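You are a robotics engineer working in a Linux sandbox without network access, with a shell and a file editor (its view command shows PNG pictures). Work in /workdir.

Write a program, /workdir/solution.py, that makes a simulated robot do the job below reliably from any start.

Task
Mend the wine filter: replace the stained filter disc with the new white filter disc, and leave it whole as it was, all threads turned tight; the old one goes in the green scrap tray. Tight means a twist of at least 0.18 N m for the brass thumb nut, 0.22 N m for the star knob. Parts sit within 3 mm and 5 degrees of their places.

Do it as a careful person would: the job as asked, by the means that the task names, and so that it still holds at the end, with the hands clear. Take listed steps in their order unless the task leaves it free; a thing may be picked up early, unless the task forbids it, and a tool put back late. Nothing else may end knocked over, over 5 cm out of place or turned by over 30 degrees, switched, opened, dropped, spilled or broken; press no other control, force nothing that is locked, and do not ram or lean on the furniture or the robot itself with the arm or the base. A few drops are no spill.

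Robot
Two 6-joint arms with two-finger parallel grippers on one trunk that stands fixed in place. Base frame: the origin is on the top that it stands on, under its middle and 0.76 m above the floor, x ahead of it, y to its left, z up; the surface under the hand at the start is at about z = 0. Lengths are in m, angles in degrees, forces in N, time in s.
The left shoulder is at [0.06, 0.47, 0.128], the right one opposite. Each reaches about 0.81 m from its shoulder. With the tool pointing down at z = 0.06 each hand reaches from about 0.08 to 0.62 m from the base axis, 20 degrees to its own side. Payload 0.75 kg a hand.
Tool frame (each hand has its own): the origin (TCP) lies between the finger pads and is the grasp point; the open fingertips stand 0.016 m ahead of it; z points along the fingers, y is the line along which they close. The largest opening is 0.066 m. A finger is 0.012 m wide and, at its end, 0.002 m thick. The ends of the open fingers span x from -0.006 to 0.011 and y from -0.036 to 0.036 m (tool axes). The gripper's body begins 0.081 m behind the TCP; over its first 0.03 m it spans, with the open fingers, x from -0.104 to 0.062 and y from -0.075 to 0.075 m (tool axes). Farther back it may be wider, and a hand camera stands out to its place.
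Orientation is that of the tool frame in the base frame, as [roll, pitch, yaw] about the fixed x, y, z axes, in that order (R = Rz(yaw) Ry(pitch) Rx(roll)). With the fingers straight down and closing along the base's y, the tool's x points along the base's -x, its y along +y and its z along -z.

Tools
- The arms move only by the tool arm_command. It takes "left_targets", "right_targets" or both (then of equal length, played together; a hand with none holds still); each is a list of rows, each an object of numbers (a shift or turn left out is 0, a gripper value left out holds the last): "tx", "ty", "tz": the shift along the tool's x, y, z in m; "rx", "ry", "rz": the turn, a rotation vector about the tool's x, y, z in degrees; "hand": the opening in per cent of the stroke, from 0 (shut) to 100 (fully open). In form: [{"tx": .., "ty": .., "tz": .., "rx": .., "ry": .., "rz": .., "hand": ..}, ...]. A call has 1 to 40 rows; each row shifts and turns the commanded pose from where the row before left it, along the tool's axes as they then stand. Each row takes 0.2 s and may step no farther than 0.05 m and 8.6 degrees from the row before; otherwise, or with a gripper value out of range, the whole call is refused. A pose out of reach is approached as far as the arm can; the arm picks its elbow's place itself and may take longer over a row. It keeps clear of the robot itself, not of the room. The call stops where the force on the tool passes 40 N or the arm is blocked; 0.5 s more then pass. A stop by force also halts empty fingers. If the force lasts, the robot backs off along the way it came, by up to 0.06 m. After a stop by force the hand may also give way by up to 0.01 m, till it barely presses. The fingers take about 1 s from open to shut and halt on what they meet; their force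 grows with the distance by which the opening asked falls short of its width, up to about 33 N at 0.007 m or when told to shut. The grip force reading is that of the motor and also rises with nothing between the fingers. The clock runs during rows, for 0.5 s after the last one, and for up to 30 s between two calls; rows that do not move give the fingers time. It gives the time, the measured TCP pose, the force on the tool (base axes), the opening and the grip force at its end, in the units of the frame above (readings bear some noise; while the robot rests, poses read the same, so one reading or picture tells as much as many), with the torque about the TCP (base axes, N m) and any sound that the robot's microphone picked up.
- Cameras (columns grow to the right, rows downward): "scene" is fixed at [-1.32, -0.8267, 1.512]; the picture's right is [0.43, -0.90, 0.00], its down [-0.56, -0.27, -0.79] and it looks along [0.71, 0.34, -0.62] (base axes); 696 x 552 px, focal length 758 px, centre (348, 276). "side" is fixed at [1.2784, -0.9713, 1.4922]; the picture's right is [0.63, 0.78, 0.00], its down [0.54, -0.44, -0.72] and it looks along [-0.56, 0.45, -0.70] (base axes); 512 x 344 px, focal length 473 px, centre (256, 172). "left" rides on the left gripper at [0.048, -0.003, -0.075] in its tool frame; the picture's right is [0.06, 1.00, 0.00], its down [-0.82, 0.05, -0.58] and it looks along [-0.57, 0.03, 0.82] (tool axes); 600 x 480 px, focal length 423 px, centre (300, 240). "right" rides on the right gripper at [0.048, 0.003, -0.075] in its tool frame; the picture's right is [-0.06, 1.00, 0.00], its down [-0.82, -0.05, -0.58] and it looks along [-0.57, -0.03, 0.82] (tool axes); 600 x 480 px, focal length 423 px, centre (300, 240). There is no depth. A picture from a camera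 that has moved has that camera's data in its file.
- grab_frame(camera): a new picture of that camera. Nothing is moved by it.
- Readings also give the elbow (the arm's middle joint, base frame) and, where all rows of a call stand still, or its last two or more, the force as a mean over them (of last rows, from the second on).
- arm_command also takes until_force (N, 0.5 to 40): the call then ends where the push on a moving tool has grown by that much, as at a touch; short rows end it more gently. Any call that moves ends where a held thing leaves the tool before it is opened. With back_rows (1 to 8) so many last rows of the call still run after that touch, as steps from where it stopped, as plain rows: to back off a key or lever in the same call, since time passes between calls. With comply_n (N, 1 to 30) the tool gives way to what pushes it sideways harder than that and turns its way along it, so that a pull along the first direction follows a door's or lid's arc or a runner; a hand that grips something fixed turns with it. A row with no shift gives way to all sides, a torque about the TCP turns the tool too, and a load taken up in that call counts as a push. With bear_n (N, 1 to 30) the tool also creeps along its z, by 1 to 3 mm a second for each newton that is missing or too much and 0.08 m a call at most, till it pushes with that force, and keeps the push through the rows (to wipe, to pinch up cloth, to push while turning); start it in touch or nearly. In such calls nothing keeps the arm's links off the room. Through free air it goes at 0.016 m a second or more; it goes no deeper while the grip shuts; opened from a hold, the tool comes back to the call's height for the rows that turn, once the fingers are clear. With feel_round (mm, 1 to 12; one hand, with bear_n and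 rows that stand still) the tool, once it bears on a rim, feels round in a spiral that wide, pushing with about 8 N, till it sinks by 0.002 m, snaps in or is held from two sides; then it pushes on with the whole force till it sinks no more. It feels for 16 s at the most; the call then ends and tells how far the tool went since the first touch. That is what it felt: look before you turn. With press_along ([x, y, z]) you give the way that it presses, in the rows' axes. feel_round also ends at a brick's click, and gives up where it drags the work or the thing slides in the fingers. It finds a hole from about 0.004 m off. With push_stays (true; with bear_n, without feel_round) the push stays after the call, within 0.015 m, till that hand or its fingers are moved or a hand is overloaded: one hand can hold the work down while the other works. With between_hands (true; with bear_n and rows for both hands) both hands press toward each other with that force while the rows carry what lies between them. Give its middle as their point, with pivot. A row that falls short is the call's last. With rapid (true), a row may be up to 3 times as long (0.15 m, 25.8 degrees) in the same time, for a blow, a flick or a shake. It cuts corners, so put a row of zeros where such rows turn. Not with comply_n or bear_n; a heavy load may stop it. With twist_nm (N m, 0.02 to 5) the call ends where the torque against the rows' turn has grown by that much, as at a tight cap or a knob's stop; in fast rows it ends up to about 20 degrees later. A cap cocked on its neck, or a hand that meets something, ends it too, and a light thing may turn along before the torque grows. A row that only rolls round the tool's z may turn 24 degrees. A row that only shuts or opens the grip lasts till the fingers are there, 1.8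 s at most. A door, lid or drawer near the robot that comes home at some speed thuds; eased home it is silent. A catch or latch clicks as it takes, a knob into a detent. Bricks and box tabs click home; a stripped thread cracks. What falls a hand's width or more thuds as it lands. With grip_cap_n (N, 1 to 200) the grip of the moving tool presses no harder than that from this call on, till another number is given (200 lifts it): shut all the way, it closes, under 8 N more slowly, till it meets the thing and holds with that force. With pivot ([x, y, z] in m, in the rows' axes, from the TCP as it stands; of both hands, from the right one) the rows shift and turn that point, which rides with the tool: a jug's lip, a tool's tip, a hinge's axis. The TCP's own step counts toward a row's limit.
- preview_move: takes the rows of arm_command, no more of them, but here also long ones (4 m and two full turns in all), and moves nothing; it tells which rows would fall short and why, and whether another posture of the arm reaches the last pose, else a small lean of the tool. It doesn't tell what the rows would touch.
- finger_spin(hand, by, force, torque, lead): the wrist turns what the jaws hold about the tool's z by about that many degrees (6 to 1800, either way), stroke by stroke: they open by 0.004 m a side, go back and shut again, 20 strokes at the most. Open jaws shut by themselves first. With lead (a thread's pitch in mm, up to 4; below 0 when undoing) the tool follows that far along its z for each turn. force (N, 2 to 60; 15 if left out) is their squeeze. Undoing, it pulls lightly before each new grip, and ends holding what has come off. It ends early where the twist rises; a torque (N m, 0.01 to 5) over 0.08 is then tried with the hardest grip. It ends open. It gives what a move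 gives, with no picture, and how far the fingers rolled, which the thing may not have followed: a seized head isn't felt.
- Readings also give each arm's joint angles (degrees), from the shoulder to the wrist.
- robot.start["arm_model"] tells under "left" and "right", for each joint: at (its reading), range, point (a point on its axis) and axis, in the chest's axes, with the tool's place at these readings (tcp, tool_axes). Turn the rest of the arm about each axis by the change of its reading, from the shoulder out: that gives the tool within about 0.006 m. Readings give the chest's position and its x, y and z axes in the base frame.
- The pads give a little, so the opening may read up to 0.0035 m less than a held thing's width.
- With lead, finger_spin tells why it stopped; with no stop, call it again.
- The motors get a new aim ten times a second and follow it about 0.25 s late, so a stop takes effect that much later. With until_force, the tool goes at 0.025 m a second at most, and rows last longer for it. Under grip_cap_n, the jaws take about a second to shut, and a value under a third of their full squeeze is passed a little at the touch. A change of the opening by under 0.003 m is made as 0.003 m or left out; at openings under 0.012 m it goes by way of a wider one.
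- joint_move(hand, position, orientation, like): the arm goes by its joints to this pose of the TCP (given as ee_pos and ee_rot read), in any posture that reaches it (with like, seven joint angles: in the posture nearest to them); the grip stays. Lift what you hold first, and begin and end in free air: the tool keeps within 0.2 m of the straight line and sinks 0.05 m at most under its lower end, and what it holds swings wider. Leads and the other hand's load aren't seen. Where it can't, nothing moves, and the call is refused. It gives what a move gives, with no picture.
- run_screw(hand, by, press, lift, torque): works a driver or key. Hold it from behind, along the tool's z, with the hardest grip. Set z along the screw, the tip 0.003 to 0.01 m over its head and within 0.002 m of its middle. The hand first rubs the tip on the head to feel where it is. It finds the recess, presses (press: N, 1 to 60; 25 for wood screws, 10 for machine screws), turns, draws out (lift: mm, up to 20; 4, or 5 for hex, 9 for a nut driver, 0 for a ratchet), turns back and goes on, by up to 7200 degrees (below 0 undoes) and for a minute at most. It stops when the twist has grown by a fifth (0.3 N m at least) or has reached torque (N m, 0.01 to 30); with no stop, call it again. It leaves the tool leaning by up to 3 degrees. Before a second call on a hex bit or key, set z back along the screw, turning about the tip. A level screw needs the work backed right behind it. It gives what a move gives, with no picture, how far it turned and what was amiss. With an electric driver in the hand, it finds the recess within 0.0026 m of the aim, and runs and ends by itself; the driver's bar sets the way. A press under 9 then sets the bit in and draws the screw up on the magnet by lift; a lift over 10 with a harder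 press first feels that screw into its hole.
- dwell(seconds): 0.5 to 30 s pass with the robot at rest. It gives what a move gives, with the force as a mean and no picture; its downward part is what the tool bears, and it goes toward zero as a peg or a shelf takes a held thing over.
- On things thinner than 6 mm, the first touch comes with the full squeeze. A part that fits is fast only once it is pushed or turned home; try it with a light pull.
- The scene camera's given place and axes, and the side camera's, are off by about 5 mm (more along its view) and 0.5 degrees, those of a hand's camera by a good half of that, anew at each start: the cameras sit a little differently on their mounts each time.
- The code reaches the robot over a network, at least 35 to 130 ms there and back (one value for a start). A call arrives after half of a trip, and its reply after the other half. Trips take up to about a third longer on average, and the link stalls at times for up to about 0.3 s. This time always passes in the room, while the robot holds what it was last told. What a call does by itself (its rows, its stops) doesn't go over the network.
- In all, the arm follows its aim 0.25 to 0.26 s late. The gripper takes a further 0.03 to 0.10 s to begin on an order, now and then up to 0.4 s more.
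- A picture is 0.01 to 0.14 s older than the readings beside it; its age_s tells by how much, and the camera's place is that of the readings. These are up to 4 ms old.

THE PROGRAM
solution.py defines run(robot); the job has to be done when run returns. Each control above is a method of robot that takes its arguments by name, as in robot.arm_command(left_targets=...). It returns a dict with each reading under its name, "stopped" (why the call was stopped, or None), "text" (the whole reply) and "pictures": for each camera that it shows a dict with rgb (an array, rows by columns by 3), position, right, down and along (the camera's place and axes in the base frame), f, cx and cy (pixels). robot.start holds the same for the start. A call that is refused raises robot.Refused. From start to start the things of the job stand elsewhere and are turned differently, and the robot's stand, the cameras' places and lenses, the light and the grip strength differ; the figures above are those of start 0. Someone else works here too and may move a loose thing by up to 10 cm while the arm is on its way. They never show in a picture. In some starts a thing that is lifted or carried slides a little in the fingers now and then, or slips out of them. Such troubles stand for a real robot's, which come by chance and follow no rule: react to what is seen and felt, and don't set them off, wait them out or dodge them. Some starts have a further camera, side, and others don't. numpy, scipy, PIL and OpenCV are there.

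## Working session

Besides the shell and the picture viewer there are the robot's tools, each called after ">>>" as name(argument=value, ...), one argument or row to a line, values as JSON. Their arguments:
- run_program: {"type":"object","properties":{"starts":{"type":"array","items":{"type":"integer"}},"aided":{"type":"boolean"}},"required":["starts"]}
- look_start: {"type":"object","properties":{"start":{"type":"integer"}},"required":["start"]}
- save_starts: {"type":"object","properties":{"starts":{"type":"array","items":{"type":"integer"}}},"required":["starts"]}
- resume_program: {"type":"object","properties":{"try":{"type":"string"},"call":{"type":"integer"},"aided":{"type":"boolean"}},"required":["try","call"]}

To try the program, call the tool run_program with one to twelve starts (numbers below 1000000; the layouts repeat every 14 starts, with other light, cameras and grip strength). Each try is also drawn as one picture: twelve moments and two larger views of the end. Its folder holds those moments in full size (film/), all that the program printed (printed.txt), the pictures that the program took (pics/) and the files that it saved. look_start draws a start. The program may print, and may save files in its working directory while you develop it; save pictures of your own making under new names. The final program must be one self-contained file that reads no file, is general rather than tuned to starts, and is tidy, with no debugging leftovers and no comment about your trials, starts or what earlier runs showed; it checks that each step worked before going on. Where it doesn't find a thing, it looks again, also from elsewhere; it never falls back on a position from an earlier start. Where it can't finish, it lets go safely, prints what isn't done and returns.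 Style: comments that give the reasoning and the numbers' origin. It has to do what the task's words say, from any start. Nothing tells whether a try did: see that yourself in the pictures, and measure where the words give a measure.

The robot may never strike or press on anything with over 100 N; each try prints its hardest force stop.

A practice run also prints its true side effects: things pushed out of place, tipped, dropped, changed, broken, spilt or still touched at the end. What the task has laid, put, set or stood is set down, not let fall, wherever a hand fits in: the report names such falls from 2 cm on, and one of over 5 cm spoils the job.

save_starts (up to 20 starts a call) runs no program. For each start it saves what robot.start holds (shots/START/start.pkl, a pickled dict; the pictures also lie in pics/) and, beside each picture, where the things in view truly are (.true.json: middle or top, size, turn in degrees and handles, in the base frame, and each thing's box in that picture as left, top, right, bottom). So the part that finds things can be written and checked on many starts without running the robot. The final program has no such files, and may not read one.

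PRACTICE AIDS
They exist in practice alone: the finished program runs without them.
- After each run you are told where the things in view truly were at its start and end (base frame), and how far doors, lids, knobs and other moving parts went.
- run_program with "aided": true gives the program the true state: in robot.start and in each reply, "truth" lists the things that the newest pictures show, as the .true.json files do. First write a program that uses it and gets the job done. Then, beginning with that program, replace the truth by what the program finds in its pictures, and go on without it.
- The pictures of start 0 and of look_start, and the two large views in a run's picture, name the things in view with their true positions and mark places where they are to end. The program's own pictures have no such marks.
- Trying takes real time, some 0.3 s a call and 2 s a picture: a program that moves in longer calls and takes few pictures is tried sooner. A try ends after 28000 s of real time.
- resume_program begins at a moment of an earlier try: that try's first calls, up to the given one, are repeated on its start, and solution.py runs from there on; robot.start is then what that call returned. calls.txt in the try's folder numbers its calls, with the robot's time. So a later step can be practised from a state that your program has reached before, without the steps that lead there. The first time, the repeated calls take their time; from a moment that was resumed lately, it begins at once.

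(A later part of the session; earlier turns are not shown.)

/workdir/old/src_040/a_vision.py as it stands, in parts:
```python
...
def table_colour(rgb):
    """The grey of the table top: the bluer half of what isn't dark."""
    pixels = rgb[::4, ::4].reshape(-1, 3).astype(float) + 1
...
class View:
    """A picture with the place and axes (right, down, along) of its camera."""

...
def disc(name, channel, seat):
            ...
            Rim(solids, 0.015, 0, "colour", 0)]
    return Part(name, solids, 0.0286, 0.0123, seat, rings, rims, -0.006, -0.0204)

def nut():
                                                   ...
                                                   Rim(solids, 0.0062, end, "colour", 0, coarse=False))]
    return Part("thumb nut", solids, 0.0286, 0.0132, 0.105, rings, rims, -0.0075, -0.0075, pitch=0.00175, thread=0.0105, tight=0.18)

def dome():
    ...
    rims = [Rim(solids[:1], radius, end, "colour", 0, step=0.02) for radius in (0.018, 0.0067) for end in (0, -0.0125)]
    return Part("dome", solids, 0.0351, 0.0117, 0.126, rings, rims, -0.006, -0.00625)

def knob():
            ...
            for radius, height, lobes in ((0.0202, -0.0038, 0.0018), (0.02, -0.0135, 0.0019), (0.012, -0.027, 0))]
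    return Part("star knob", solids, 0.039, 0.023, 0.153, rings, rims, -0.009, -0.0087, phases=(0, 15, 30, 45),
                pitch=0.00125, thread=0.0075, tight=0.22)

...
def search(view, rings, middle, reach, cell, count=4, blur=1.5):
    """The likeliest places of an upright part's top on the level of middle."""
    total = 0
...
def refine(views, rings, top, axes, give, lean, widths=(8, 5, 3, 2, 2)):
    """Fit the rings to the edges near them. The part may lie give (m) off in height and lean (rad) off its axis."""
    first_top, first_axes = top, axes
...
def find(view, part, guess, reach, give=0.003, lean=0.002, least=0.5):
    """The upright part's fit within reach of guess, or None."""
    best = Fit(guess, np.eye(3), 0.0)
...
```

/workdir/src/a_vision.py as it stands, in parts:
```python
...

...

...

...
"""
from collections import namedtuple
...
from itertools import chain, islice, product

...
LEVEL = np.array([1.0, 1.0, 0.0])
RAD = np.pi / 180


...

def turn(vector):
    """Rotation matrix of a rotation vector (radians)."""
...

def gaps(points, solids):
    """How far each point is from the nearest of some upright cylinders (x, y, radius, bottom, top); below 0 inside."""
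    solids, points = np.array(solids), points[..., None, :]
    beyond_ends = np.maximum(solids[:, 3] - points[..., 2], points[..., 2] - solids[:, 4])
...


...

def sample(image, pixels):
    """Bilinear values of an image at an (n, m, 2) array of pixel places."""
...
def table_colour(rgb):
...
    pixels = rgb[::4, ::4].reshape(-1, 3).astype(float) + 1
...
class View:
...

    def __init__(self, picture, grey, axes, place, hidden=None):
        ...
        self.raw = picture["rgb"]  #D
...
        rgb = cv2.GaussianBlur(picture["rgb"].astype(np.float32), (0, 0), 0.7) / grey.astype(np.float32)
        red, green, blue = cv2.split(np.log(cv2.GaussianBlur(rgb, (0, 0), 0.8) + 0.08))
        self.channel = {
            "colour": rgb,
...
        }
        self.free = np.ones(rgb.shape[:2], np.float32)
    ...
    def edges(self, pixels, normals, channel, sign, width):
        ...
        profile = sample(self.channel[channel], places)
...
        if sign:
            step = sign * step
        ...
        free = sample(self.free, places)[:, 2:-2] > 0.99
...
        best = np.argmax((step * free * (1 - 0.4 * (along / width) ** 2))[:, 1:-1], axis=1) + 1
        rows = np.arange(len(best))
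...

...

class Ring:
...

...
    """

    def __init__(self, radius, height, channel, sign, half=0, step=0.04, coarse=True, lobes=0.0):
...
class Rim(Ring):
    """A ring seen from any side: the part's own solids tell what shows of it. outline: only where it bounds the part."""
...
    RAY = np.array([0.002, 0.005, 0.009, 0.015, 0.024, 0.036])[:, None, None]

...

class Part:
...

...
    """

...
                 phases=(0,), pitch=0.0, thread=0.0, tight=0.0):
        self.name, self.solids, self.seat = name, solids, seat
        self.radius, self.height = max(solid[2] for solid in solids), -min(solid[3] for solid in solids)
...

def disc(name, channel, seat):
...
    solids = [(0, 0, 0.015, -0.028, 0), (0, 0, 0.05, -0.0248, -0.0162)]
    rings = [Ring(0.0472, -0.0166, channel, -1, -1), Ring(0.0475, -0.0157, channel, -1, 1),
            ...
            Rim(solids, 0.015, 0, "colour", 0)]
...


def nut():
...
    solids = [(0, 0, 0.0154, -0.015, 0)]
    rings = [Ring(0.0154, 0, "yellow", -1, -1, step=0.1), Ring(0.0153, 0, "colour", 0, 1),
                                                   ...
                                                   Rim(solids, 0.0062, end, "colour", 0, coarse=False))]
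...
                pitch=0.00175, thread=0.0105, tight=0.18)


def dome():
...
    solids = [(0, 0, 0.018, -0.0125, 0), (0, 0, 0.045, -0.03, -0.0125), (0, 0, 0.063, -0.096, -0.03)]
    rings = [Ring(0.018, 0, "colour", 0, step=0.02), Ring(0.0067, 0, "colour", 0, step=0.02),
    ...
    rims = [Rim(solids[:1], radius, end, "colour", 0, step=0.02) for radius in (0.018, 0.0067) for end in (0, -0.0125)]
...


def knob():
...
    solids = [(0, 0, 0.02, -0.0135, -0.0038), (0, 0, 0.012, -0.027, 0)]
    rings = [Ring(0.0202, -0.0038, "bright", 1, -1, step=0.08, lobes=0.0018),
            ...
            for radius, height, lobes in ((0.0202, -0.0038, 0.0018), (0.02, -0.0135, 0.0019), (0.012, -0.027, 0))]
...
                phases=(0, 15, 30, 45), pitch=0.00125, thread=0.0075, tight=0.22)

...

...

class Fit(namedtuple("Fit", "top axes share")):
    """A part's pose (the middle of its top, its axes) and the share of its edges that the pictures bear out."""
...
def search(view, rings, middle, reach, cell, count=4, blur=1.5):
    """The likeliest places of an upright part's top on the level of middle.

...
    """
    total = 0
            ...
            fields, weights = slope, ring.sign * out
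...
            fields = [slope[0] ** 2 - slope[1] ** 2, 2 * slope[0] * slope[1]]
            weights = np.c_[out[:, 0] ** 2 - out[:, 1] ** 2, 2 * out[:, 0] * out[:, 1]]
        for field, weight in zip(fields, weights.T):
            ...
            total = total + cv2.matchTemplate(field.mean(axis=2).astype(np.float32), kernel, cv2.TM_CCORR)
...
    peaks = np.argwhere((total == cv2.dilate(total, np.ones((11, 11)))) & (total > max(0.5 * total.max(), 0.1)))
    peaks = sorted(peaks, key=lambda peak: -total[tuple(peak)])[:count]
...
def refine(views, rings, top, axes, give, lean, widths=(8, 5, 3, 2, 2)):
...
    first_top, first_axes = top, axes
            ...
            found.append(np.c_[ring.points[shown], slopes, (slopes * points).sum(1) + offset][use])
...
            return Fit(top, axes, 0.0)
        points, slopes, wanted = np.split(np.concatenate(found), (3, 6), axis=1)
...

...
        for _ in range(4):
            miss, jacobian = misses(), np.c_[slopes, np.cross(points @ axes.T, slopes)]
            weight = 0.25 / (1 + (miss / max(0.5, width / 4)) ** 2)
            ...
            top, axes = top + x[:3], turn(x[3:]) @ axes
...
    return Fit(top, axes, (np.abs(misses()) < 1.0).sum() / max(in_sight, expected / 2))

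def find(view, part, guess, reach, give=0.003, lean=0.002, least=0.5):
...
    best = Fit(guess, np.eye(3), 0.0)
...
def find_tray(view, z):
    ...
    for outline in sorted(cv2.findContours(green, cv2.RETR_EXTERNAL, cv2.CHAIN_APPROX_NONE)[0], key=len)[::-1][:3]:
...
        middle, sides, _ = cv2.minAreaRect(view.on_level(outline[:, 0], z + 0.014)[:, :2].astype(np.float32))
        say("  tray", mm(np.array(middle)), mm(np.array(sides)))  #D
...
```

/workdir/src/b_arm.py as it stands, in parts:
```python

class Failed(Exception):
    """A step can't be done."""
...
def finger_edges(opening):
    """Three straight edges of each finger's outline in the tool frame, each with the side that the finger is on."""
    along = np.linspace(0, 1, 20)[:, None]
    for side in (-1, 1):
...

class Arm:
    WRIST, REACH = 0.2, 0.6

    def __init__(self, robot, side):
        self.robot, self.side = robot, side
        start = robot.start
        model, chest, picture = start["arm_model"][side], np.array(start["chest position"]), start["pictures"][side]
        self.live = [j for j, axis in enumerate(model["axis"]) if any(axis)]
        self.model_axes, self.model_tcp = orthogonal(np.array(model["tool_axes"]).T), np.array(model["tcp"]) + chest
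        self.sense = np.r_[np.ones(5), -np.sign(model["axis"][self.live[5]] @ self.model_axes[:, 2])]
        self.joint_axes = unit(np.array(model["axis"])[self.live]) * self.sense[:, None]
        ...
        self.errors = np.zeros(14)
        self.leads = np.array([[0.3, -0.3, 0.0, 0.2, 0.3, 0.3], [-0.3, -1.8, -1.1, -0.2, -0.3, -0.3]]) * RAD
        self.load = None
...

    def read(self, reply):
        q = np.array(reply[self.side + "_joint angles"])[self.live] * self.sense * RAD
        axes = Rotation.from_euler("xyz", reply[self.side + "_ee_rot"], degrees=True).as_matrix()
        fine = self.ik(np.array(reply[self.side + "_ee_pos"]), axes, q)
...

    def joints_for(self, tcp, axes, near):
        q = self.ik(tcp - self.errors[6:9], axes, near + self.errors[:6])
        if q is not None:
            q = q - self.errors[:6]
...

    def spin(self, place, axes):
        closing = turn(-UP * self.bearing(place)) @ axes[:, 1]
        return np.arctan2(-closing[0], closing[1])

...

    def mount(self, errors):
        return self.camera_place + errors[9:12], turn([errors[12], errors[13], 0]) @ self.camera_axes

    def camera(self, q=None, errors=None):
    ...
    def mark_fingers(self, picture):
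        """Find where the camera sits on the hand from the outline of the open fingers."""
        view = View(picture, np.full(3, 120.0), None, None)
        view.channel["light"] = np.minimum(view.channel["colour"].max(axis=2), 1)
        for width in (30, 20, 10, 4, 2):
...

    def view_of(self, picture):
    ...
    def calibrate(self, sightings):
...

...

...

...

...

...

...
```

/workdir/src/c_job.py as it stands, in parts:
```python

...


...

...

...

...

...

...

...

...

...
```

View /workdir/runs/040_start24/film.png

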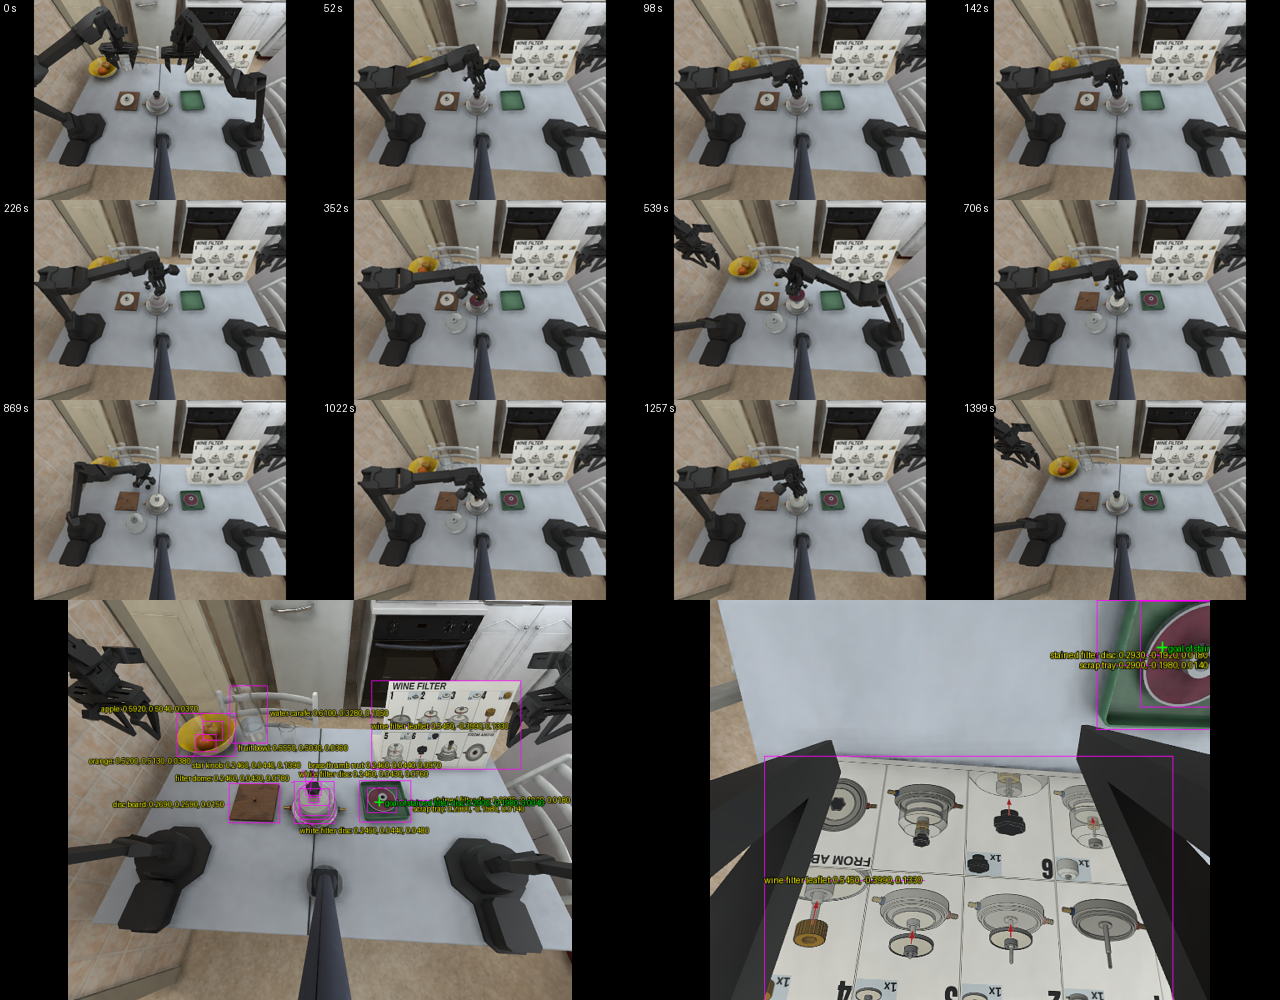

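```bash
cd /workdir && cp -r src old/src_040
cat > /tmp/edit_a.py <<'EOF'
import re
p='/workdir/src/a_vision.py'; s=open(p).read()
def rep(a,b):
    global s
    assert s.count(a)==1,(s.count(a),a)
    s=s.replace(a,b)
rep('from collections import namedtuple\n','''"""Mend the wine filter: replace its stained disc with the new one.

The filter is a stack on a threaded rod: base, lower disc, stained disc, thumb nut, clear dome, star knob. The left arm
takes off knob, dome and nut and sets them down. The right arm, on the tray's side, scraps the stained disc. The left
arm then puts on the new disc, the nut, the dome and the knob.

The bores leave about a millimetre of play, while the arms' readings are off by millimetres and degrees. Therefore:
- each arm first calibrates itself with its hand camera on a disc;
- a part is found by fitting its round edges in that camera's picture, last of all right before it is gripped;
- each small move is aimed anew from the readings, with the lead that the joints' friction needs.
The force readings are mostly friction, so a touch is told from the hand not getting on. A part that has slipped or
been moved is looked for however it lies, stood on its spot again, and the step is repeated.

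Lengths are in m, angles in rad, twists in N m. A part's place is the middle of its top.
"""
from collections import namedtuple
from functools import partial
''')
rep('''RAD = np.pi / 180


def turn(''','''RAD = np.pi / 180


# ---------------------------------------------------------------- Geometry

def turn(''')
rep('''def sample(image, pixels):''','''def gaps(points, solids):
    """How far each point is from the nearest of some upright cylinders (x, y, radius, bottom, top); below 0 inside."""
    solids, points = np.array(solids), points[..., None, :]
    beyond_ends = np.maximum(solids[:, 3] - points[..., 2], points[..., 2] - solids[:, 4])
    beyond_side = np.hypot(points[..., 0] - solids[:, 0], points[..., 1] - solids[:, 1]) - solids[:, 2]
    return np.maximum(beyond_side, beyond_ends).min(axis=-1)


# ---------------------------------------------------------------- Pictures

def sample(image, pixels):''')
rep('''def gaps(points, solids):
    """How far each point is from the nearest of some upright cylinders (x, y, radius, bottom, top); below 0 inside."""
    solids, points = np.array(solids), points[..., None, :]
    beyond_ends = np.maximum(solids[:, 3] - points[..., 2], points[..., 2] - solids[:, 4])
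    return np.maximum(np.hypot(points[..., 0] - solids[:, 0], points[..., 1] - solids[:, 1]) - solids[:, 2], beyond_ends).min(axis=-1)


class Ring:
    """An edge round a part's axis. half: +1 only the side toward the camera, -1 only the far side."""
''','''# ---------------------------------------------------------------- The parts

class Ring:
    """An edge round an upright part's axis, at a height over its top (so mostly below 0).

    sign: +1 where the channel rises outward, -1 where it falls, 0 for either. half: +1 for the side toward the camera
    alone, -1 for the far side. step: the least change that counts, above the channel's grain. coarse: whether the edge
    is plain enough to search by. lobes: how far the knob's six lobes stand out.
    """
''')
rep('''    """The grey of the table top: the bluer half of what isn't dark."""''',
    '''    """The grey of the table top: leaving out the dark fingers, the bluer half of the pixels (wood and fruit are warm)."""''')
rep('''    """A picture with the place and axes (right, down, along) of its camera."""''',
    '''    """A picture with the place and axes (right, down, along) of its camera; hidden marks the fingers' pixels."""''')
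rep('''        rgb = cv2.GaussianBlur(picture''','''        # Dividing by the table's grey cancels light and colour cast; the slight blur evens out the grain. Differences
        # of logarithms ignore shadows, and the 0.08 keeps the grain of dark pixels out of them.
        rgb = cv2.GaussianBlur(picture''')
rep('''            "colour": rgb,
            "bright": np.minimum(rgb.max(axis=2) + 1.5 * np.ptp(rgb, axis=2), 1.1),
            "cream": (rgb[..., 0] + rgb[..., 1]) / 2 - 0.75 * rgb[..., 2],
            "red": red - green,
            "yellow": green - blue,
            "green": green - np.maximum(red, blue),
''','''            "colour": rgb,
            "bright": np.minimum(rgb.max(axis=2) + 1.5 * np.ptp(rgb, axis=2), 1.1),  # low only on black: the knob
            "cream": (rgb[..., 0] + rgb[..., 1]) / 2 - 0.75 * rgb[..., 2],  # a white disc's face, not its grey rim or hub
            "red": red - green,  # the stained face
            "yellow": green - blue,  # brass
            "green": green - np.maximum(red, blue),  # the tray
''')
rep('''        step = profile[:, 4:] - profile[:, :-4]
''','''        step = profile[:, 4:] - profile[:, :-4]  # across 2 px, the width of a blurred edge
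''')
rep('''        best = np.argmax((step''','''        # Of like edges the nearer one wins; a parabola through the peak places it between the samples.
        best = np.argmax((step''')
rep('''    RAY = np.array([0.002,''','''    # Steps along the line of sight, close enough not to miss a disc's plate.
    RAY = np.array([0.002,''')
rep('''class Part:
    def __init__(self, name, solids, width, depth, seat, rings, rims, grasp, waist, phases=(0,), pitch=0.0, thread=0.0, tight=0.0):
''','''class Part:
    """A part of the filter. Its sizes are triangulated from close pictures of it; heights count from its top.

    solids: its shape, as cylinders. rings, rims: its edges when upright, and when it lies anyhow. width: the opening
    that is read while it is held. depth: how far the fingertips go down it, about 1 mm short of what lies below.
    seat: its top's height over the table in the whole filter. grasp: the height to take it at when it lies askew.
    waist: the height about which it looks alike when turned over. phases: turns (degrees) from which to fit its lobes.
    pitch, thread: its thread's pitch and the length that it runs down. tight: the twist that the task asks for.
    """

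    def __init__(self, name, solids, rings, rims, width, depth, seat, grasp, waist,
                 phases=(0,), pitch=0.0, thread=0.0, tight=0.0):
''')
rep('''def disc(name, channel, seat):
''','''def disc(name, channel, seat):
    """A plate 100 mm across, with a narrow grey rim, on a hub 30 mm across."""
''')
rep('''    return Part(name, solids, 0.0286, 0.0123, seat, rings, rims, -0.006, -0.0204)''',
    '''    return Part(name, solids, rings, rims, width=0.0286, depth=0.0123, seat=seat, grasp=-0.006, waist=-0.0204)''')
rep('''def nut():
''','''def nut():
    """A knurled brass cylinder with an M12 thread."""
''')
rep('''    return Part("thumb nut", solids, 0.0286, 0.0132, 0.105, rings, rims, -0.0075, -0.0075, pitch=0.00175, thread=0.0105, tight=0.18)''',
    '''    return Part("thumb nut", solids, rings, rims, width=0.0286, depth=0.0132, seat=0.105, grasp=-0.0075, waist=-0.0075,
                pitch=0.00175, thread=0.0105, tight=0.18)''')
rep('''def dome():
''','''def dome():
    """The clear wall shows hardly any edges, so the dome is found, and held, by its neck."""
''')
rep('''    return Part("dome", solids, 0.0351, 0.0117, 0.126, rings, rims, -0.006, -0.00625)''',
    '''    return Part("dome", solids, rings, rims, width=0.0351, depth=0.0117, seat=0.126, grasp=-0.006, waist=-0.00625)''')
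rep('''def knob():
''','''def knob():
    """A black six-lobed head on a shank with an M8 thread. Only its outline shows."""
''')
rep('''    return Part("star knob", solids, 0.039, 0.023, 0.153, rings, rims, -0.009, -0.0087, phases=(0, 15, 30, 45),
                pitch=0.00125, thread=0.0075, tight=0.22)''','''    return Part("star knob", solids, rings, rims, width=0.039, depth=0.023, seat=0.153, grasp=-0.009, waist=-0.0087,
                phases=(0, 15, 30, 45), pitch=0.00125, thread=0.0075, tight=0.22)''')
rep('''class Fit(namedtuple''','''# ---------------------------------------------------------------- Finding the parts

class Fit(namedtuple''')
rep('''    """The likeliest places of an upright part's top on the level of middle."""''',
    '''    """The likeliest places of an upright part's top on the level of middle.

    Seen from above, each ring is a circle of known size, which is correlated with the picture's slopes. These are
    capped, so that a whole faint ring outweighs a piece of a stark edge.
    """''')
rep('''        else:
            fields = [slope[0] ** 2''','''        else:  # doubling the angle makes opposite slopes count alike
            fields = [slope[0] ** 2''')
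rep('''    peaks = np.argwhere((total ==''','''    # A whole ring scores about 1.
    peaks = np.argwhere((total ==''')
rep('''    """Fit the rings to the edges near them. The part may lie give (m) off in height and lean (rad) off its axis."""''',
    '''    """Fit the rings to the edges within ever fewer pixels (widths) of them; an edge within 1 px bears the fit out.
    The part may lie about give off in height and lean off its axis."""''')
rep('''        if sum(map(len, found)) < 12:
''','''        if sum(map(len, found)) < 12:  # twice the six unknowns
''')
rep('''        for _ in range(4):
            miss, jacobian''','''        # Gauss-Newton with Cauchy weights against stray edges; 0.25 as neighbouring edge points err alike.
        for _ in range(4):
            miss, jacobian''')
rep('''    return Fit(top, axes, (np.abs(misses()) < 1.0)''','''    # What the fingers hide doesn't count against a fit, unless it is over half of it.
    return Fit(top, axes, (np.abs(misses()) < 1.0)''')
rep('''    """The upright part's fit within reach of guess, or None."""''',
    '''    """The upright part's fit within reach of guess, or None. The part itself bears out 0.7 to 1 of its edges;
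    other things, well under a half."""''')
rep('''        middle, sides, _ = cv2.minAreaRect(''','''        # The tray is about 0.17 m square; its outline lies between its foot and its rim, 0.028 m up; its floor is 4 mm thick.
        middle, sides, _ = cv2.minAreaRect(''')
open(p,'w').write(s)
EOF
python3 /tmp/edit_a.py && grep -h "tray \[" runs/040*/dbg.txt | head -20; python3 - <<'E'
import json,glob
f=sorted(glob.glob('/workdir/shots/0/pics/*scene*.true.json'))[0]
for t in json.load(open(f)): print(t if isinstance(t,str) else {k:v for k,v in t.items() if k!='box'})
E
```

```text
311 443   tray [ 216.8 -204.1] [155.7 155. ]
343 480   tray [ 216.9 -204. ] [156. 155.]
323 448   tray [ 304.7 -217.6] [156.2 157.1]
362 490   tray [ 304.7 -217.8] [156.1 156.8]
329 451   tray [ 309.3 -257.3] [157.1 155.3]
364 490   tray [ 307.5 -254.7] [159.4 155.8]
364 518   tray [ 289.3 -193. ] [157.5 157.1]
399 558   tray [ 288.9 -192.4] [157.4 156.8]
332 446   tray [ 303.2 -230.3] [156.7 156.2]
366 482   tray [ 303.3 -230.2] [156.8 156.3]
344 493   tray [ 252.8 -225.3] [156.  156.3]
382 538   tray [ 253.  -225.8] [156. 156.]
326 462   tray [ 316. -253.] [157.7 155.4]
358 498   tray [ 315.5 -250.8] [159.2 157.9]
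time_s
things
```

```bash
cd /workdir && python3 - <<'E'
import json,glob
f=sorted(glob.glob('/workdir/shots/0/pics/*scene*.true.json'))[0]
for t in json.load(open(f))['things']: print({k:v for k,v in t.items() if k!='box'})
E
```

```text
{'name': 'white filter disc', 'centre': [0.145, 0.043, 0.048], 'size': [0.1, 0.1, 0.028], 'yaw': -90.0, 'tilt': 0, 'foot_top_z': [0.034, 0.062]}
{'name': 'white filter disc', 'centre': [0.17, 0.258, 0.028], 'size': [0.1, 0.1, 0.028], 'yaw': -90.0, 'tilt': 0, 'foot_top_z': [0.014, 0.042]}
{'name': 'filter dome', 'centre': [0.145, 0.043, 0.078], 'size': [0.126, 0.126, 0.096], 'yaw': -90.0, 'tilt': 0, 'foot_top_z': [0.03, 0.126]}
{'name': 'brass thumb nut', 'centre': [0.145, 0.043, 0.097], 'size': [0.03, 0.03, 0.015], 'yaw': -90.0, 'tilt': 0, 'foot_top_z': [0.09, 0.105]}
{'name': 'star knob', 'centre': [0.145, 0.043, 0.14], 'size': [0.041, 0.041, 0.027], 'yaw': -90.0, 'tilt': 0, 'foot_top_z': [0.126, 0.153]}
{'name': 'stained filter disc', 'centre': [0.145, 0.043, 0.076], 'size': [0.1, 0.1, 0.028], 'yaw': -90.0, 'tilt': 0, 'foot_top_z': [0.062, 0.09]}
{'name': 'green scrap tray', 'top': [0.22, -0.211, 0.004], 'size': [0.14, 0.14], 'yaw': -92.0}
{'name': 'wine filter leaflet', 'centre': [0.45, -0.38, 0.133], 'size': [0.42, 0.193, 0.265], 'yaw': -88.0, 'tilt': 0, 'foot_top_z': [0.0, 0.265]}
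{'name': 'glass', 'centre': [0.465, 0.227, 0.045], 'size': [0.068, 0.065, 0.09], 'yaw': -171.0, 'tilt': 0, 'foot_top_z': [0.0, 0.09]}
{'name': 'disc board', 'centre': [0.17, 0.258, 0.015], 'size': [0.15, 0.15, 0.03], 'yaw': -90.0, 'tilt': 0, 'foot_top_z': [0.0, 0.03]}
{'name': 'water carafe', 'centre': [0.51, 0.328, 0.105], 'size': [0.104, 0.101, 0.211], 'yaw': 180.0, 'tilt': 0, 'foot_top_z': [0.0, 0.211]}
{'name': 'wine filter base', 'centre': [0.145, 0.043, 0.067], 'size': [0.215, 0.16, 0.134], 'yaw': -90.0, 'tilt': 0, 'foot_top_z': [0.0, 0.134]}
{'name': 'scrap tray', 'centre': [0.22, -0.211, 0.014], 'size': [0.15, 0.15, 0.028], 'yaw': -92.0, 'tilt': 0, 'foot_top_z': [0.0, 0.028]}
{'name': 'orange', 'centre': [0.42, 0.513, 0.038], 'size': [0.074, 0.074, 0.07], 'yaw': -177.0, 'tilt': 17, 'foot_top_z': [-0.009, 0.085]}
{'name': 'fruit bowl', 'centre': [0.455, 0.503, 0.036], 'size': [0.23, 0.219, 0.072], 'yaw': -180.0, 'tilt': 0, 'foot_top_z': [0.0, 0.072]}
{'name': 'apple', 'centre': [0.492, 0.504, 0.037], 'size': [0.072, 0.07, 0.066], 'yaw': -179.0, 'tilt': 3, 'foot_top_z': [0.002, 0.073]}
```

```bash
cd /workdir && sed -i 's|# The tray is about 0.17 m square; its outline lies between its foot and its rim, 0.028 m up; its floor is 4 mm thick.|# The tray is 0.15 m square and 0.028 high, with a floor 4 mm thick. Taken at half height it looks a little larger.|' src/a_vision.py
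cat > /tmp/edit_b.py <<'EOF'
p='/workdir/src/b_arm.py'; s=open(p).read()
def rep(a,b):
    global s
    assert s.count(a)==1,(s.count(a),a)
    s=s.replace(a,b)
rep('''class Failed(Exception):''','''# ---------------------------------------------------------------- An arm

class Failed(Exception):''')
rep('''    """Three straight edges of each finger's outline in the tool frame, each with the side that the finger is on."""''',
    '''    """Three straight edges of each finger's outline in the tool frame, each with the side that the finger is on.
    The tips are 0.016 ahead of the TCP; widths and slopes are triangulated from the hand camera at several openings."""''')
rep('''class Arm:
    WRIST, REACH = 0.2, 0.6

''','''class Arm:
    """An arm's model, calibration and motion. Moves are planned in joint angles q, where its errors and friction lie.

    errors: the offsets of the six joints, a shift of the whole arm (3), a shift (3) and a tilt (2) of the camera.
    leads: how far a command has to lie off each joint's angle to move it forward (first row) or back (second row).
    """
    # From the arm model: wrist centre to TCP, and shoulder to wrist centre (6 mm short of full stretch).
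    WRIST, REACH = 0.2, 0.6

''')
rep('''        self.live = [j for j''','''        # Seven joints are listed, one of them a dummy. The last counts anticlockwise from above with the fingers down.
        self.live = [j for j''')
rep('''        self.leads = np.array([[0.3''','''        # First guesses, which follow() corrects: friction either way, and the centimetre of sag at shoulder and elbow.
        self.leads = np.array([[0.3''')
rep('''    def read(self, reply):
''','''    def read(self, reply):
        """Take in a reply. The angles read to 0.1 degree, a millimetre at the hand; the TCP's place refines them."""
''')
rep('''    def joints_for(self, tcp, axes, near):
''','''    def joints_for(self, tcp, axes, near):
        """The angles nearest to near for a true pose, 3 degrees inside the joints' ranges to leave room for the leads."""
''')
rep('''    def spin(self, place, axes):
''','''    def spin(self, place, axes):
        """The spin, as down() counts it, of these tool axes at place."""
''')
rep('''    def mount(self, errors):
''','''    def mount(self, errors):
        """The camera's place and axes in the tool frame."""
''')
rep('''        view = View(picture, np.full(3, 120.0), None, None)
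''','''        # The fingers are black; all that is lighter than 120 of 255 counts as the same background.
        view = View(picture, np.full(3, 120.0), None, None)
''')
rep('''    def view_of(self, picture):
''','''    def view_of(self, picture):
        """The picture from where the camera truly is, with the fingers (finger_edges, drawn on to their roots) masked."""
''')
rep('''        """Fit the errors to sightings (joint angles, top and axis in the camera's axes) of one level disc."""
''','''        """Fit the errors to sightings (joint angles, top and axis in the camera's axes) of one level disc.
        Gives the disc's top and the worst miss."""
        # How large the errors may be, by the robot's data: 2 to 6 degrees at the hand, millimetres at the camera.
''')
rep('''                out += [(off - 0.6''','''                # Half a pixel is 0.4 mm and 0.25 degrees at the disc, and more along the line of sight. The last
                # term pins the frame, which the sightings leave free, to where the hand is read to be.
                out += [(off - 0.6''')
rep('''        if self.load and ("left the tool"''','''        # The pads give by 3.5 mm at most; 8 mm under the part's width they hold nothing.
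        if self.load and ("left the tool"''')
rep('''        """Run through wanted joint angles, each told with the lead that friction and weight need."""''',
    '''        """Run through wanted joint angles, each told with the lead that friction and weight need. A share (gain) of
        what a joint then falls short goes into its lead; a joint that isn't to move keeps its command."""''')
rep('''        overlap = np.maximum(''','''        # Friction is never nil: the forward lead stays above the backward one.
        overlap = np.maximum(''')
rep('''        """Straight moves through free air to one place or by way of several, kept within the arm's reach."""
''','''        """Straight moves through free air to one place or by way of several, kept within the arm's reach. The hand
        turns during the longest leg; a large spin is made first, as rows that only roll go three times as fast."""
''')
rep('''        """Straight up or down to tcp in short steps, each aimed anew. False where something is in the way."""''',
    '''        """Straight up or down to tcp in short steps, each aimed anew. False where something is in the way: the hand
        has fallen short by give in all, which at the arm's 0.7 N/mm is a push of some newtons. Within play of the
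        line the hand isn't steered, so that the rod can guide a part."""''')
rep('''                self.leads = free
''','''                self.leads = free  # what they have grown by was the obstacle, not friction
''')
rep('''    def settle(self, tcp, axes):
        near =''','''    def settle(self, tcp, axes):
        """Home in on a grip pose. The filter's base is light and loose: a grip that is 2 mm off its axis rocks it."""
        near =''')
rep('''    def press(self, depth):
''','''    def press(self, depth):
        """Aim so much lower, to keep a held part down on its thread."""
''')
rep('''    def roll(self, angle, rate=20, **options):
''','''    def roll(self, angle, rate=20, **options):
        """Turn the last joint alone, by rate degrees a row, so that the tool's axis stays where it is."""
''')
rep('''    def shut_on(self, part):
''','''    def shut_on(self, part):
        """Shut the fingers; whether the opening is then the part's width."""
''')
open(p,'w').write(s)
EOF
python3 /tmp/edit_b.py
cat > /tmp/edit_c.py <<'EOF'
p='/workdir/src/c_job.py'; s=open(p).read()
def rep(a,b):
    global s
    assert s.count(a)==1,(s.count(a),a)
    s=s.replace(a,b)
rep('''TIPS = 0.016
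ROD_TOP = 0.134
TRAVEL = 0.2
HIGH = 0.32
MAST = np.zeros(3)
STROKE = 165 * RAD
SPIN = 155 * RAD
LEAN = 45 * RAD
''','''# ---------------------------------------------------------------- The work

TIPS = 0.016  # the fingertips, ahead of the TCP
ROD_TOP = 0.134  # over the table
TRAVEL = 0.2  # a height of the TCP at which the fingertips pass 3 cm over the knob
HIGH = 0.32  # for looking round and resting: over carafe and leaflet, and 0.4 m of table in the picture
MAST = np.zeros(3)  # the robot's own post stands on the table at the origin
STROKE = 165 * RAD  # of the last joint either way, 15 degrees short of its stops
SPIN = 155 * RAD  # the same, less what the other joints' errors may add
LEAN = 45 * RAD  # any more, and the hand's body would touch the table before the fingers do
''')
rep('''    """Points on the fingers and the hand's body in the tool frame, and the margin that each should keep."""''',
    '''    """Points on the fingers (see finger_edges), the hand's body (from the robot's data), camera and wrist in the tool
    frame, and the margin that each should keep: 1 mm at the tips, and more where the shape is less well known."""''')
rep('''        self.far = far
        self.foot, self.centred = None, False
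        self.board = None
        self.stack = []
        self.places = {}
        self.spots = {}
        self.astray = {}
        self.lean = 0.0
        self.held = Fit(np.zeros(3), np.eye(3), 0.0)
''','''        self.far = far  # so far beyond the filter stand tall things that the hand keeps away from
        self.foot = None  # where the filter's axis meets the table
        self.centred = False  # whether foot has been checked since the last mishap
        self.board = None  # the middle of the new disc's board
        self.stack = []  # the parts on the rod, from below
        self.places = {}  # where each part was last seen
        self.spots = {}  # where each part that comes off is to stand
        self.astray = {}  # parts that may not be upright, each with its likely axis
        self.lean = 0.0  # the hand's lean at which the held part is upright
        self.held = Fit(np.zeros(3), np.eye(3), 0.0)  # the held part's pose in the tool frame
''')
rep('''        """What stands about, but for part, as upright cylinders."""
        x, y, z = self.foot
        solids = [(x, y, 2, z - 1, z), (x, y, 0.082, z, z + 0.034), (x, y, 0.006, z, z + ROD_TOP), (*MAST[:2], 0.045, z, 1),
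                  (x + self.far + 5, y, 5, z + 0.03, z + 0.21)]
''','''        """What stands about, but for part, as upright cylinders."""
        x, y, z = self.foot
        solids = [(x, y, 2, z - 1, z),  # the table
                  (x, y, 0.082, z, z + 0.034), (x, y, 0.006, z, z + ROD_TOP),  # the filter's base and rod
                  (*MAST[:2], 0.045, z, 1),
                  (x + self.far + 5, y, 5, z + 0.03, z + 0.21)]  # a wall, in effect, before the tall things
''')
rep('''        room = max(part.radius + 0.01, 0.05)
''','''        # The open fingers need 0.05; the base's nozzles reach out 0.11 and the board's corners 0.106. From 0.24 to 0.48
        # off the shoulder the arm isn't folded up and can still lift the dome over the rod; 0.19 keeps it off the mast.
        room = max(part.radius + 0.01, 0.05)
''')
rep('''    def rest(self):
''','''    def rest(self):
        """Up and back before the hand's own shoulder, out of the other's way."""
''')
rep('''        fan = [at_height(arm.shoulder''','''        # The pictures overlap by about half. The camera, tilted on the hand, sees the table 0.12 beyond the TCP.
        fan = [at_height(arm.shoulder''')
rep('''    def look_round(self, part, z, guess=None, give=0.003, lean=0.002):
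''','''    def look_round(self, part, z, guess=None, give=0.003, lean=0.002):
        """Likely places of the upright part with its top at the height z, from one lookout after the other."""
''')
rep('''        """A view of point from the height z and so far back, turned by spin degrees; None if the mast is in the way."""''',
    '''        """A view of point from the height z and so far back, turned by spin degrees; None if the robot is in the way."""''')
rep('''    def calibrate(self, part, top, poses):
''','''    def calibrate(self, part, top, poses):
        """Calibrate the arm on the disc near top; gives its top, or None if the views don't agree. The poses (as for
        look_at) differ in spin, distance and height, so that each joint's offset shows in its own way."""
''')
rep('''        highest = at_height(top, self.foot[2] + 0.182)''','''        # The stained disc, the farthest from its arm, has to rise over the rod at this lean: see over_rod.
        highest = at_height(top, self.foot[2] + 0.182)''')
rep('''        """The top of the upright part that is expected at top, from close by; None if it isn't there."""''',
    '''        """The top of the upright part that is expected at top, from close by; None if it isn't there at that height."""''')
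rep('''        """Whether the part can lie so: not in the table, not in the air, and not where the lower disc is."""''',
    '''        """Whether the part can lie so: no deeper in the table than sunk, no higher than on the rod or the dome, and not
        where the lower disc is."""''')
rep('''        fits = [fit for fit in fits if fit.share > (0.65''','''        # The dome's faint edges are the easiest to mistake, so more of them have to fit.
        fits = [fit for fit in fits if fit.share > (0.65''')
rep('''        """The pose of a part that isn't where or as it was left."""''',
    '''        """The pose of a part that isn't where or as it was left: looked for round there from three sides, then all over
        the table, at the height of the table and of the filter. The two likeliest things in each view are inspected."""''')
rep('''            passed = list(known) if part is DOME else []
            for fit in fits:
                point = fit.at(part.waist)
                if len(passed) < len(known) * (part is DOME) + 2 and all(view.off_ray(other, point) > 0.015 for other in passed):
''','''            passed = list(known) if part is DOME else []
            enough = len(passed) + 2
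            for fit in fits:
                point = fit.at(part.waist)
                if len(passed) < enough and all(view.off_ray(other, point) > 0.015 for other in passed):
''')
rep('''        """The TCP's place for the deepest grip; on a thread the fingertips stay 4.5 mm clear of what lies below."""''',
    '''        """The TCP's place for the deepest grip. On a thread the fingertips stay 4.5 mm over what lies below, as a stroke
        takes them down by a pitch."""''')
rep('''        """Down round the part to tcp, and shut. Whether the part is held."""''',
    '''        """Down round the part to tcp, and shut; whether the part is held. On the filter, only a centred grip will do."""''')
rep('''    def pick(self, part, top, spin):
''','''    def pick(self, part, top, spin):
        """Grip the upright part from above."""
''')
rep('''        """The TCP's height at which the held part clears the rod, even after a slide."""''',
    '''        """The TCP's height at which the held part clears the rod, even after sliding down the whole length of its grip."""''')
rep('''        """Up off the rod, the peg or the table."""''','''        """Up off the rod, the peg or the table. On the rod the hand is steered until the bore is off it."""''')
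rep('''    def put_down(self, part, spot, spin):
''','''    def put_down(self, part, spot, spin):
        """Carry the held part to spot, lower it till it stands, and let go."""
''')
rep('''        if angle_between(axis, UP) < 30 * RAD:
''','''        if angle_between(axis, UP) < 30 * RAD:  # it tips back onto its foot; locate() sees whether it did
''')
rep('''        across = (np.arctan2(axis[1]''','''        # Spins go in steps of 15 degrees from the one that closes square to the axis.
        across = (np.arctan2(axis[1]''')
rep('''            for past in (0.013, 0.009, 0.006, 0.003):
''','''            for past in (0.013, 0.009, 0.006, 0.003):  # how far the fingertips reach past the point
''')
rep('''                cost = (askew + 0.8''','''                # In radians: turning to be done later counts most, and 1 more if it needs a second grip; a shallow
                # grip counts up to 0.7, and each millimetre of missing room 0.4.
                cost = (askew + 0.8''')
rep('''        """A spot and a spin at which the hand can lean by each of these angles."""''',
    '''        """A spot and a spin at which the hand can lean by each of these angles: the first with room, else the roomiest."""''')
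rep('''        seen = refine([arm.look()], part.rims''','''        # A last look from the grip's own posture takes out what is left of the arm's errors.
        seen = refine([arm.look()], part.rims''')
rep('''        askew = np.arctan2(self.held.axes[0, 2]''','''        # A part that is set down up to 25 degrees askew rights itself.
        askew = np.arctan2(self.held.axes[0, 2]''')
rep('''        if abs(lean) + abs(self.lean) > 20 * RAD:
''','''        if abs(lean) + abs(self.lean) > 20 * RAD:  # spin with the fingers down, clear of the stretched wrist
''')
rep('''    def regrip(self, part, top, q6):
''','''    def regrip(self, part, top, q6):
        """Open, wind the wrist back to q6 and grip again, centred anew: the base may have shifted. Gives the top."""
''')
rep('''    def comes_up(self):
''','''    def comes_up(self):
        """A light pull, too weak to lift the filter: whether the held part is off its thread."""
''')
rep('''    def unscrew(self, part):
''','''    def unscrew(self, part):
        """Stroke by stroke, each nearly a turn, till the part comes up; six strokes are to spare."""
''')
rep('''        """Bring the held part over the rod and down it."""''',
    '''        """Bring the held part over the rod and down it, to its seat or the beginning of its thread."""''')
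rep('''        entry = min(height, self.foot[2] + 0.195)
''','''        # The wide dome can go down round the rod unsteered, till its neck is 5 cm over the rod's end.
        entry = min(height, self.foot[2] + 0.195)
''')
rep('''        arm.slide(at_height(tcp, arm.tcp[2] - 0.016), axes)
''','''        # Short, steered steps onto the rod's end, longer ones along it, and at last a push beyond the seat.
        arm.slide(at_height(tcp, arm.tcp[2] - 0.016), axes)
''')
rep('''        if part is NUT and self.held_top()[2] < rest[2] - 0.005:
''','''        # The nut's thread takes only one way up; the other way, it slides on down the rod.
        if part is NUT and self.held_top()[2] < rest[2] - 0.005:
''')
rep('''    def screw_on(self, part):
''','''    def screw_on(self, part):
        """Run the held part down its thread and tighten it.

        The twist that is read includes the wrist's friction, which is taken from the strokes that run free. The last
        turn is made in short steps, till the twist beyond that friction is 1.6 times what is asked, or 1.25 times in
        three steps running: the margin covers the friction's scatter of about 0.05 N m.
        """
''')
rep('''                if arm.roll(-STROKE - start, 15, still=3, twist_nm=0.25):
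''','''                # More than a stroke from the seat; the stop on twist guards against a crossed thread.
                if arm.roll(-STROKE - start, 15, still=3, twist_nm=0.25):
''')
rep('''                free, firm = np.median(friction or [0.16]), 0
''','''                free, firm = np.median(friction or [0.16]), 0  # 0.16: this wrist's usual friction
''')
rep('''                if fit.tilt < 4 * RAD and -0.004''','''                # Level and at its height, it is still on the rod: the whole filter has been moved.
                if fit.tilt < 4 * RAD and -0.004''')
rep('''                if part.pitch or apart(top, self.foot) > 0.0015:
''','''                if part.pitch or apart(top, self.foot) > 0.0015:  # a disc or the dome sits off the axis by its play
''')
rep('''    def take_off(self, part, passed):
''','''    def take_off(self, part, passed):
        """From wherever it is, bring the part to its spot, and see that it stands there."""
''')
rep('''    def put_on(self, part, passed):
''','''    def put_on(self, part, passed):
        """From wherever it is, bring the part to its seat, tighten it, and see that it sits there."""
''')
i=s.index('def survey(worker):')
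s=s[:i]+'''def survey(worker, helper):
    """Calibrate the left arm on the new disc, find the filter, and choose where its parts are to wait."""
    worker.arm.wake()
    helper.arm.wake()
    helper.rest()
    on_board = 0.042  # the board's 0.014 and the disc's own height
    for top in worker.look_round(NEW, on_board, give=0.015, lean=0.2):
        top = worker.calibrate(NEW, top, [(50, 0.08, 0.25), (-40, 0.09, 0.2), (10, 0.06, 0.13), (70, 0.1, 0.21),
                                          (-120, 0.08, 0.21), (130, 0.15, 0.22), (135, 0.2, 0.21)])
        if top is not None:
            break
    else:
        raise Failed("the new disc can't be found")
    worker.places[NEW], worker.board = top, top - UP * on_board
    table = worker.board[2]
    # The search begins straight ahead of the mast, where both arms reach.
    for top in worker.look_round(KNOB, table + KNOB.seat, at_height(top * [1, 0, 0], table)):
        top = worker.hover(KNOB, top)
        if top is not None:
            break
    else:
        raise Failed("the filter can't be found")
    worker.foot, worker.stack = at_height(top, table), [LOWER, OLD, NUT, DOME, KNOB]
    for part in (DOME, KNOB, NUT):
        worker.places[part] = worker.seat(part)
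        worker.reserve(part)


def scrap(worker, helper):
    """Calibrate the right arm on the stained disc, find the tray, and lay the disc in it."""
    worker.rest()
    for top in helper.look_round(OLD, OLD.seat, worker.foot, give=0.015, lean=0.2):
        top = helper.calibrate(OLD, top, [(-25, 0.15, 0.27), (40, 0.1, 0.22), (0, 0.12, 0.25), (-25, 0.07, 0.19),
                                          (-55, 0.11, 0.24), (-85, 0.08, 0.21)])
        if top is not None:
            break
    else:
        raise Failed("the stained disc can't be found")
    helper.places[OLD], helper.foot, helper.stack = top, top - UP * OLD.seat, [LOWER, OLD]
    # The tray is loose too, so it is found again afterwards; 0.03 off its middle the disc would lie on its rim.
    for _ in range(3):
        trays = (find_tray(view, helper.foot[2]) for view, _ in helper.lookouts(helper.spots.get(OLD)))
        helper.spots[OLD] = tray = next((tray for tray in trays if tray is not None), None)
        if tray is None:
            raise Failed("the tray can't be found")
        if OLD not in helper.stack and apart(helper.places[OLD], tray) < 0.03:
            break
        helper.persist(helper.take_off, OLD)
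    else:
        raise Failed("the stained disc isn't in the tray")
    helper.rest()
    worker.stack.remove(OLD)
    worker.centre()


def steps(worker, helper):
    """The steps of the job in their order, each with its name."""
    yield "find the new disc and the filter", partial(survey, worker, helper)
    for part in (KNOB, DOME, NUT):
        yield "take off the " + part.name, partial(worker.persist, worker.take_off, part)
    yield "lay the stained disc in the tray", partial(scrap, worker, helper)
    for part in (NEW, NUT, DOME, KNOB):
        yield ("tighten the " if part.pitch else "put on the ") + part.name, partial(worker.persist, worker.put_on, part)
    yield "take the hands away", worker.rest


def run(robot):
    robot = Proxy(robot)  #D
    # Glass and carafe stand from 0.29 beyond the filter on the left, the leaflet from 0.2 on the right.
    hands = Hand(robot, "left", far=0.29), Hand(robot, "right", far=0.2)
    to_do = dict(steps(*hands))
    try:
        for name, step in list(to_do.items()):
            step()
            del to_do[name]
        print("The filter is mended.")
    except (Failed, robot.Refused) as why:
        print("Stopped: %s. Not done: %s." % (why, "; ".join(to_do)))
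        say("FAILED", why)  #D
        for hand in hands:
            try:
                hand.withdraw()
                hand.rest()
            except (Failed, robot.Refused) as why:
                print("The %s hand isn't clear: %s." % (hand.arm.side, why))
    finally:  #D
        robot.finish()  #D
'''
open(p,'w').write(s)
EOF
python3 /tmp/edit_c.py && python3 build.py final && awk 'length>130' solution.py | head; python3 -m pyflakes solution.py 2>&1 | head; python3 - <<'E'
import pickle
s=pickle.load(open('/workdir/shots/0/start.pkl','rb')); print(s['arm_model']['left']['range'])
E
```

```text
1427 lines
    return fit._replace(share=np.mean([refine([view], part.rims, fit.top, fit.axes, 0.001, 0.02, (3, 2)).share for view in views]))
               for radius, bearings in ((0.25, (55, 80, 30, 5)), (0.42, (55, 80, 30, 5)), (0.15, (35, 95))) for bearing in bearings]
        known = [self.seat(other) if other in self.stack else self.places[other] for other in {*self.stack, *self.places} - {part}]
python3.13: No module named pyflakes
[[-175.0, 175.0], [-104.0, 70.0], [0.0, 0.0], [2.0, 178.0], [-175.0, 175.0], [-105.0, 126.0], [-175.0, 175.0]]
```

```bash
cd /workdir && cat > /tmp/e.py <<'EOF'
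def edit(name,*pairs):
    p='/workdir/src/'+name; s=open(p).read()
    for a,b in zip(pairs[::2],pairs[1::2]):
        assert s.count(a)==1,(s.count(a),a)
        s=s.replace(a,b)
    open(p,'w').write(s)
EOF
cp /tmp/e.py ed.py; python3 - <<'EOF'
from ed import edit
edit('a_vision.py','''    return fit._replace(share=np.mean([refine([view], part.rims, fit.top, fit.axes, 0.001, 0.02, (3, 2)).share for view in views]))
''','''    shares = [refine([view], part.rims, fit.top, fit.axes, 0.001, 0.02, (3, 2)).share for view in views]
    return fit._replace(share=np.mean(shares))
''')
edit('c_job.py','15 degrees short of its stops','10 degrees short of its stops',
'''        fan = [at_height(arm.shoulder + radius * toward(arm.inward * bearing * RAD), HIGH)
               for radius, bearings in ((0.25, (55, 80, 30, 5)), (0.42, (55, 80, 30, 5)), (0.15, (35, 95))) for bearing in bearings]
''','''        fan = [at_height(arm.shoulder + radius * toward(arm.inward * bearing * RAD), HIGH)
               for radius, bearing in chain(product((0.25, 0.42), (55, 80, 30, 5)), product([0.15], (35, 95)))]
''',
'''        known = [self.seat(other) if other in self.stack else self.places[other] for other in {*self.stack, *self.places} - {part}]
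''','''        known = self.others(part).values()
''',
'''    def things(self, part):
''','''    def others(self, part):
        """The places of the parts other than this one."""
        places = {**self.places, **{other: self.seat(other) for other in self.stack}}
        return {other: top for other, top in places.items() if other is not part}

    def things(self, part):
''',
'''        for other, top in {**self.places, **{other: self.seat(other) for other in self.stack}}.items():
            if other is not part:
                solids += [(*top[:2], radius, top[2] + low, top[2] + high) for _, _, radius, low, high in other.solids]
''','''        for other, top in self.others(part).items():
            solids += [(*top[:2], radius, top[2] + low, top[2] + high) for _, _, radius, low, high in other.solids]
''',
'''        worker.places[part] = worker.seat(part)
        worker.reserve(part)''','''        worker.reserve(part)''',
'''        spin = -SPIN if part.pitch else 0.0
''','''        spin = -SPIN if part.pitch else 0.0
        self.places.setdefault(part, self.seat(part))
''',
'''    helper.places[OLD], helper.foot, helper.stack = top, top - UP * OLD.seat, [LOWER, OLD]''','''    helper.foot, helper.stack = top - UP * OLD.seat, [LOWER, OLD]''')
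EOF
python3 build.py final && awk 'length>130' solution.py | wc -l; grep -n -E "say\(|saw\(|hook|Proxy|\.raw" solution.py; python3 -c "import solution"; cp solution.py old/final_041.py
```

```text
1432 lines
0
```

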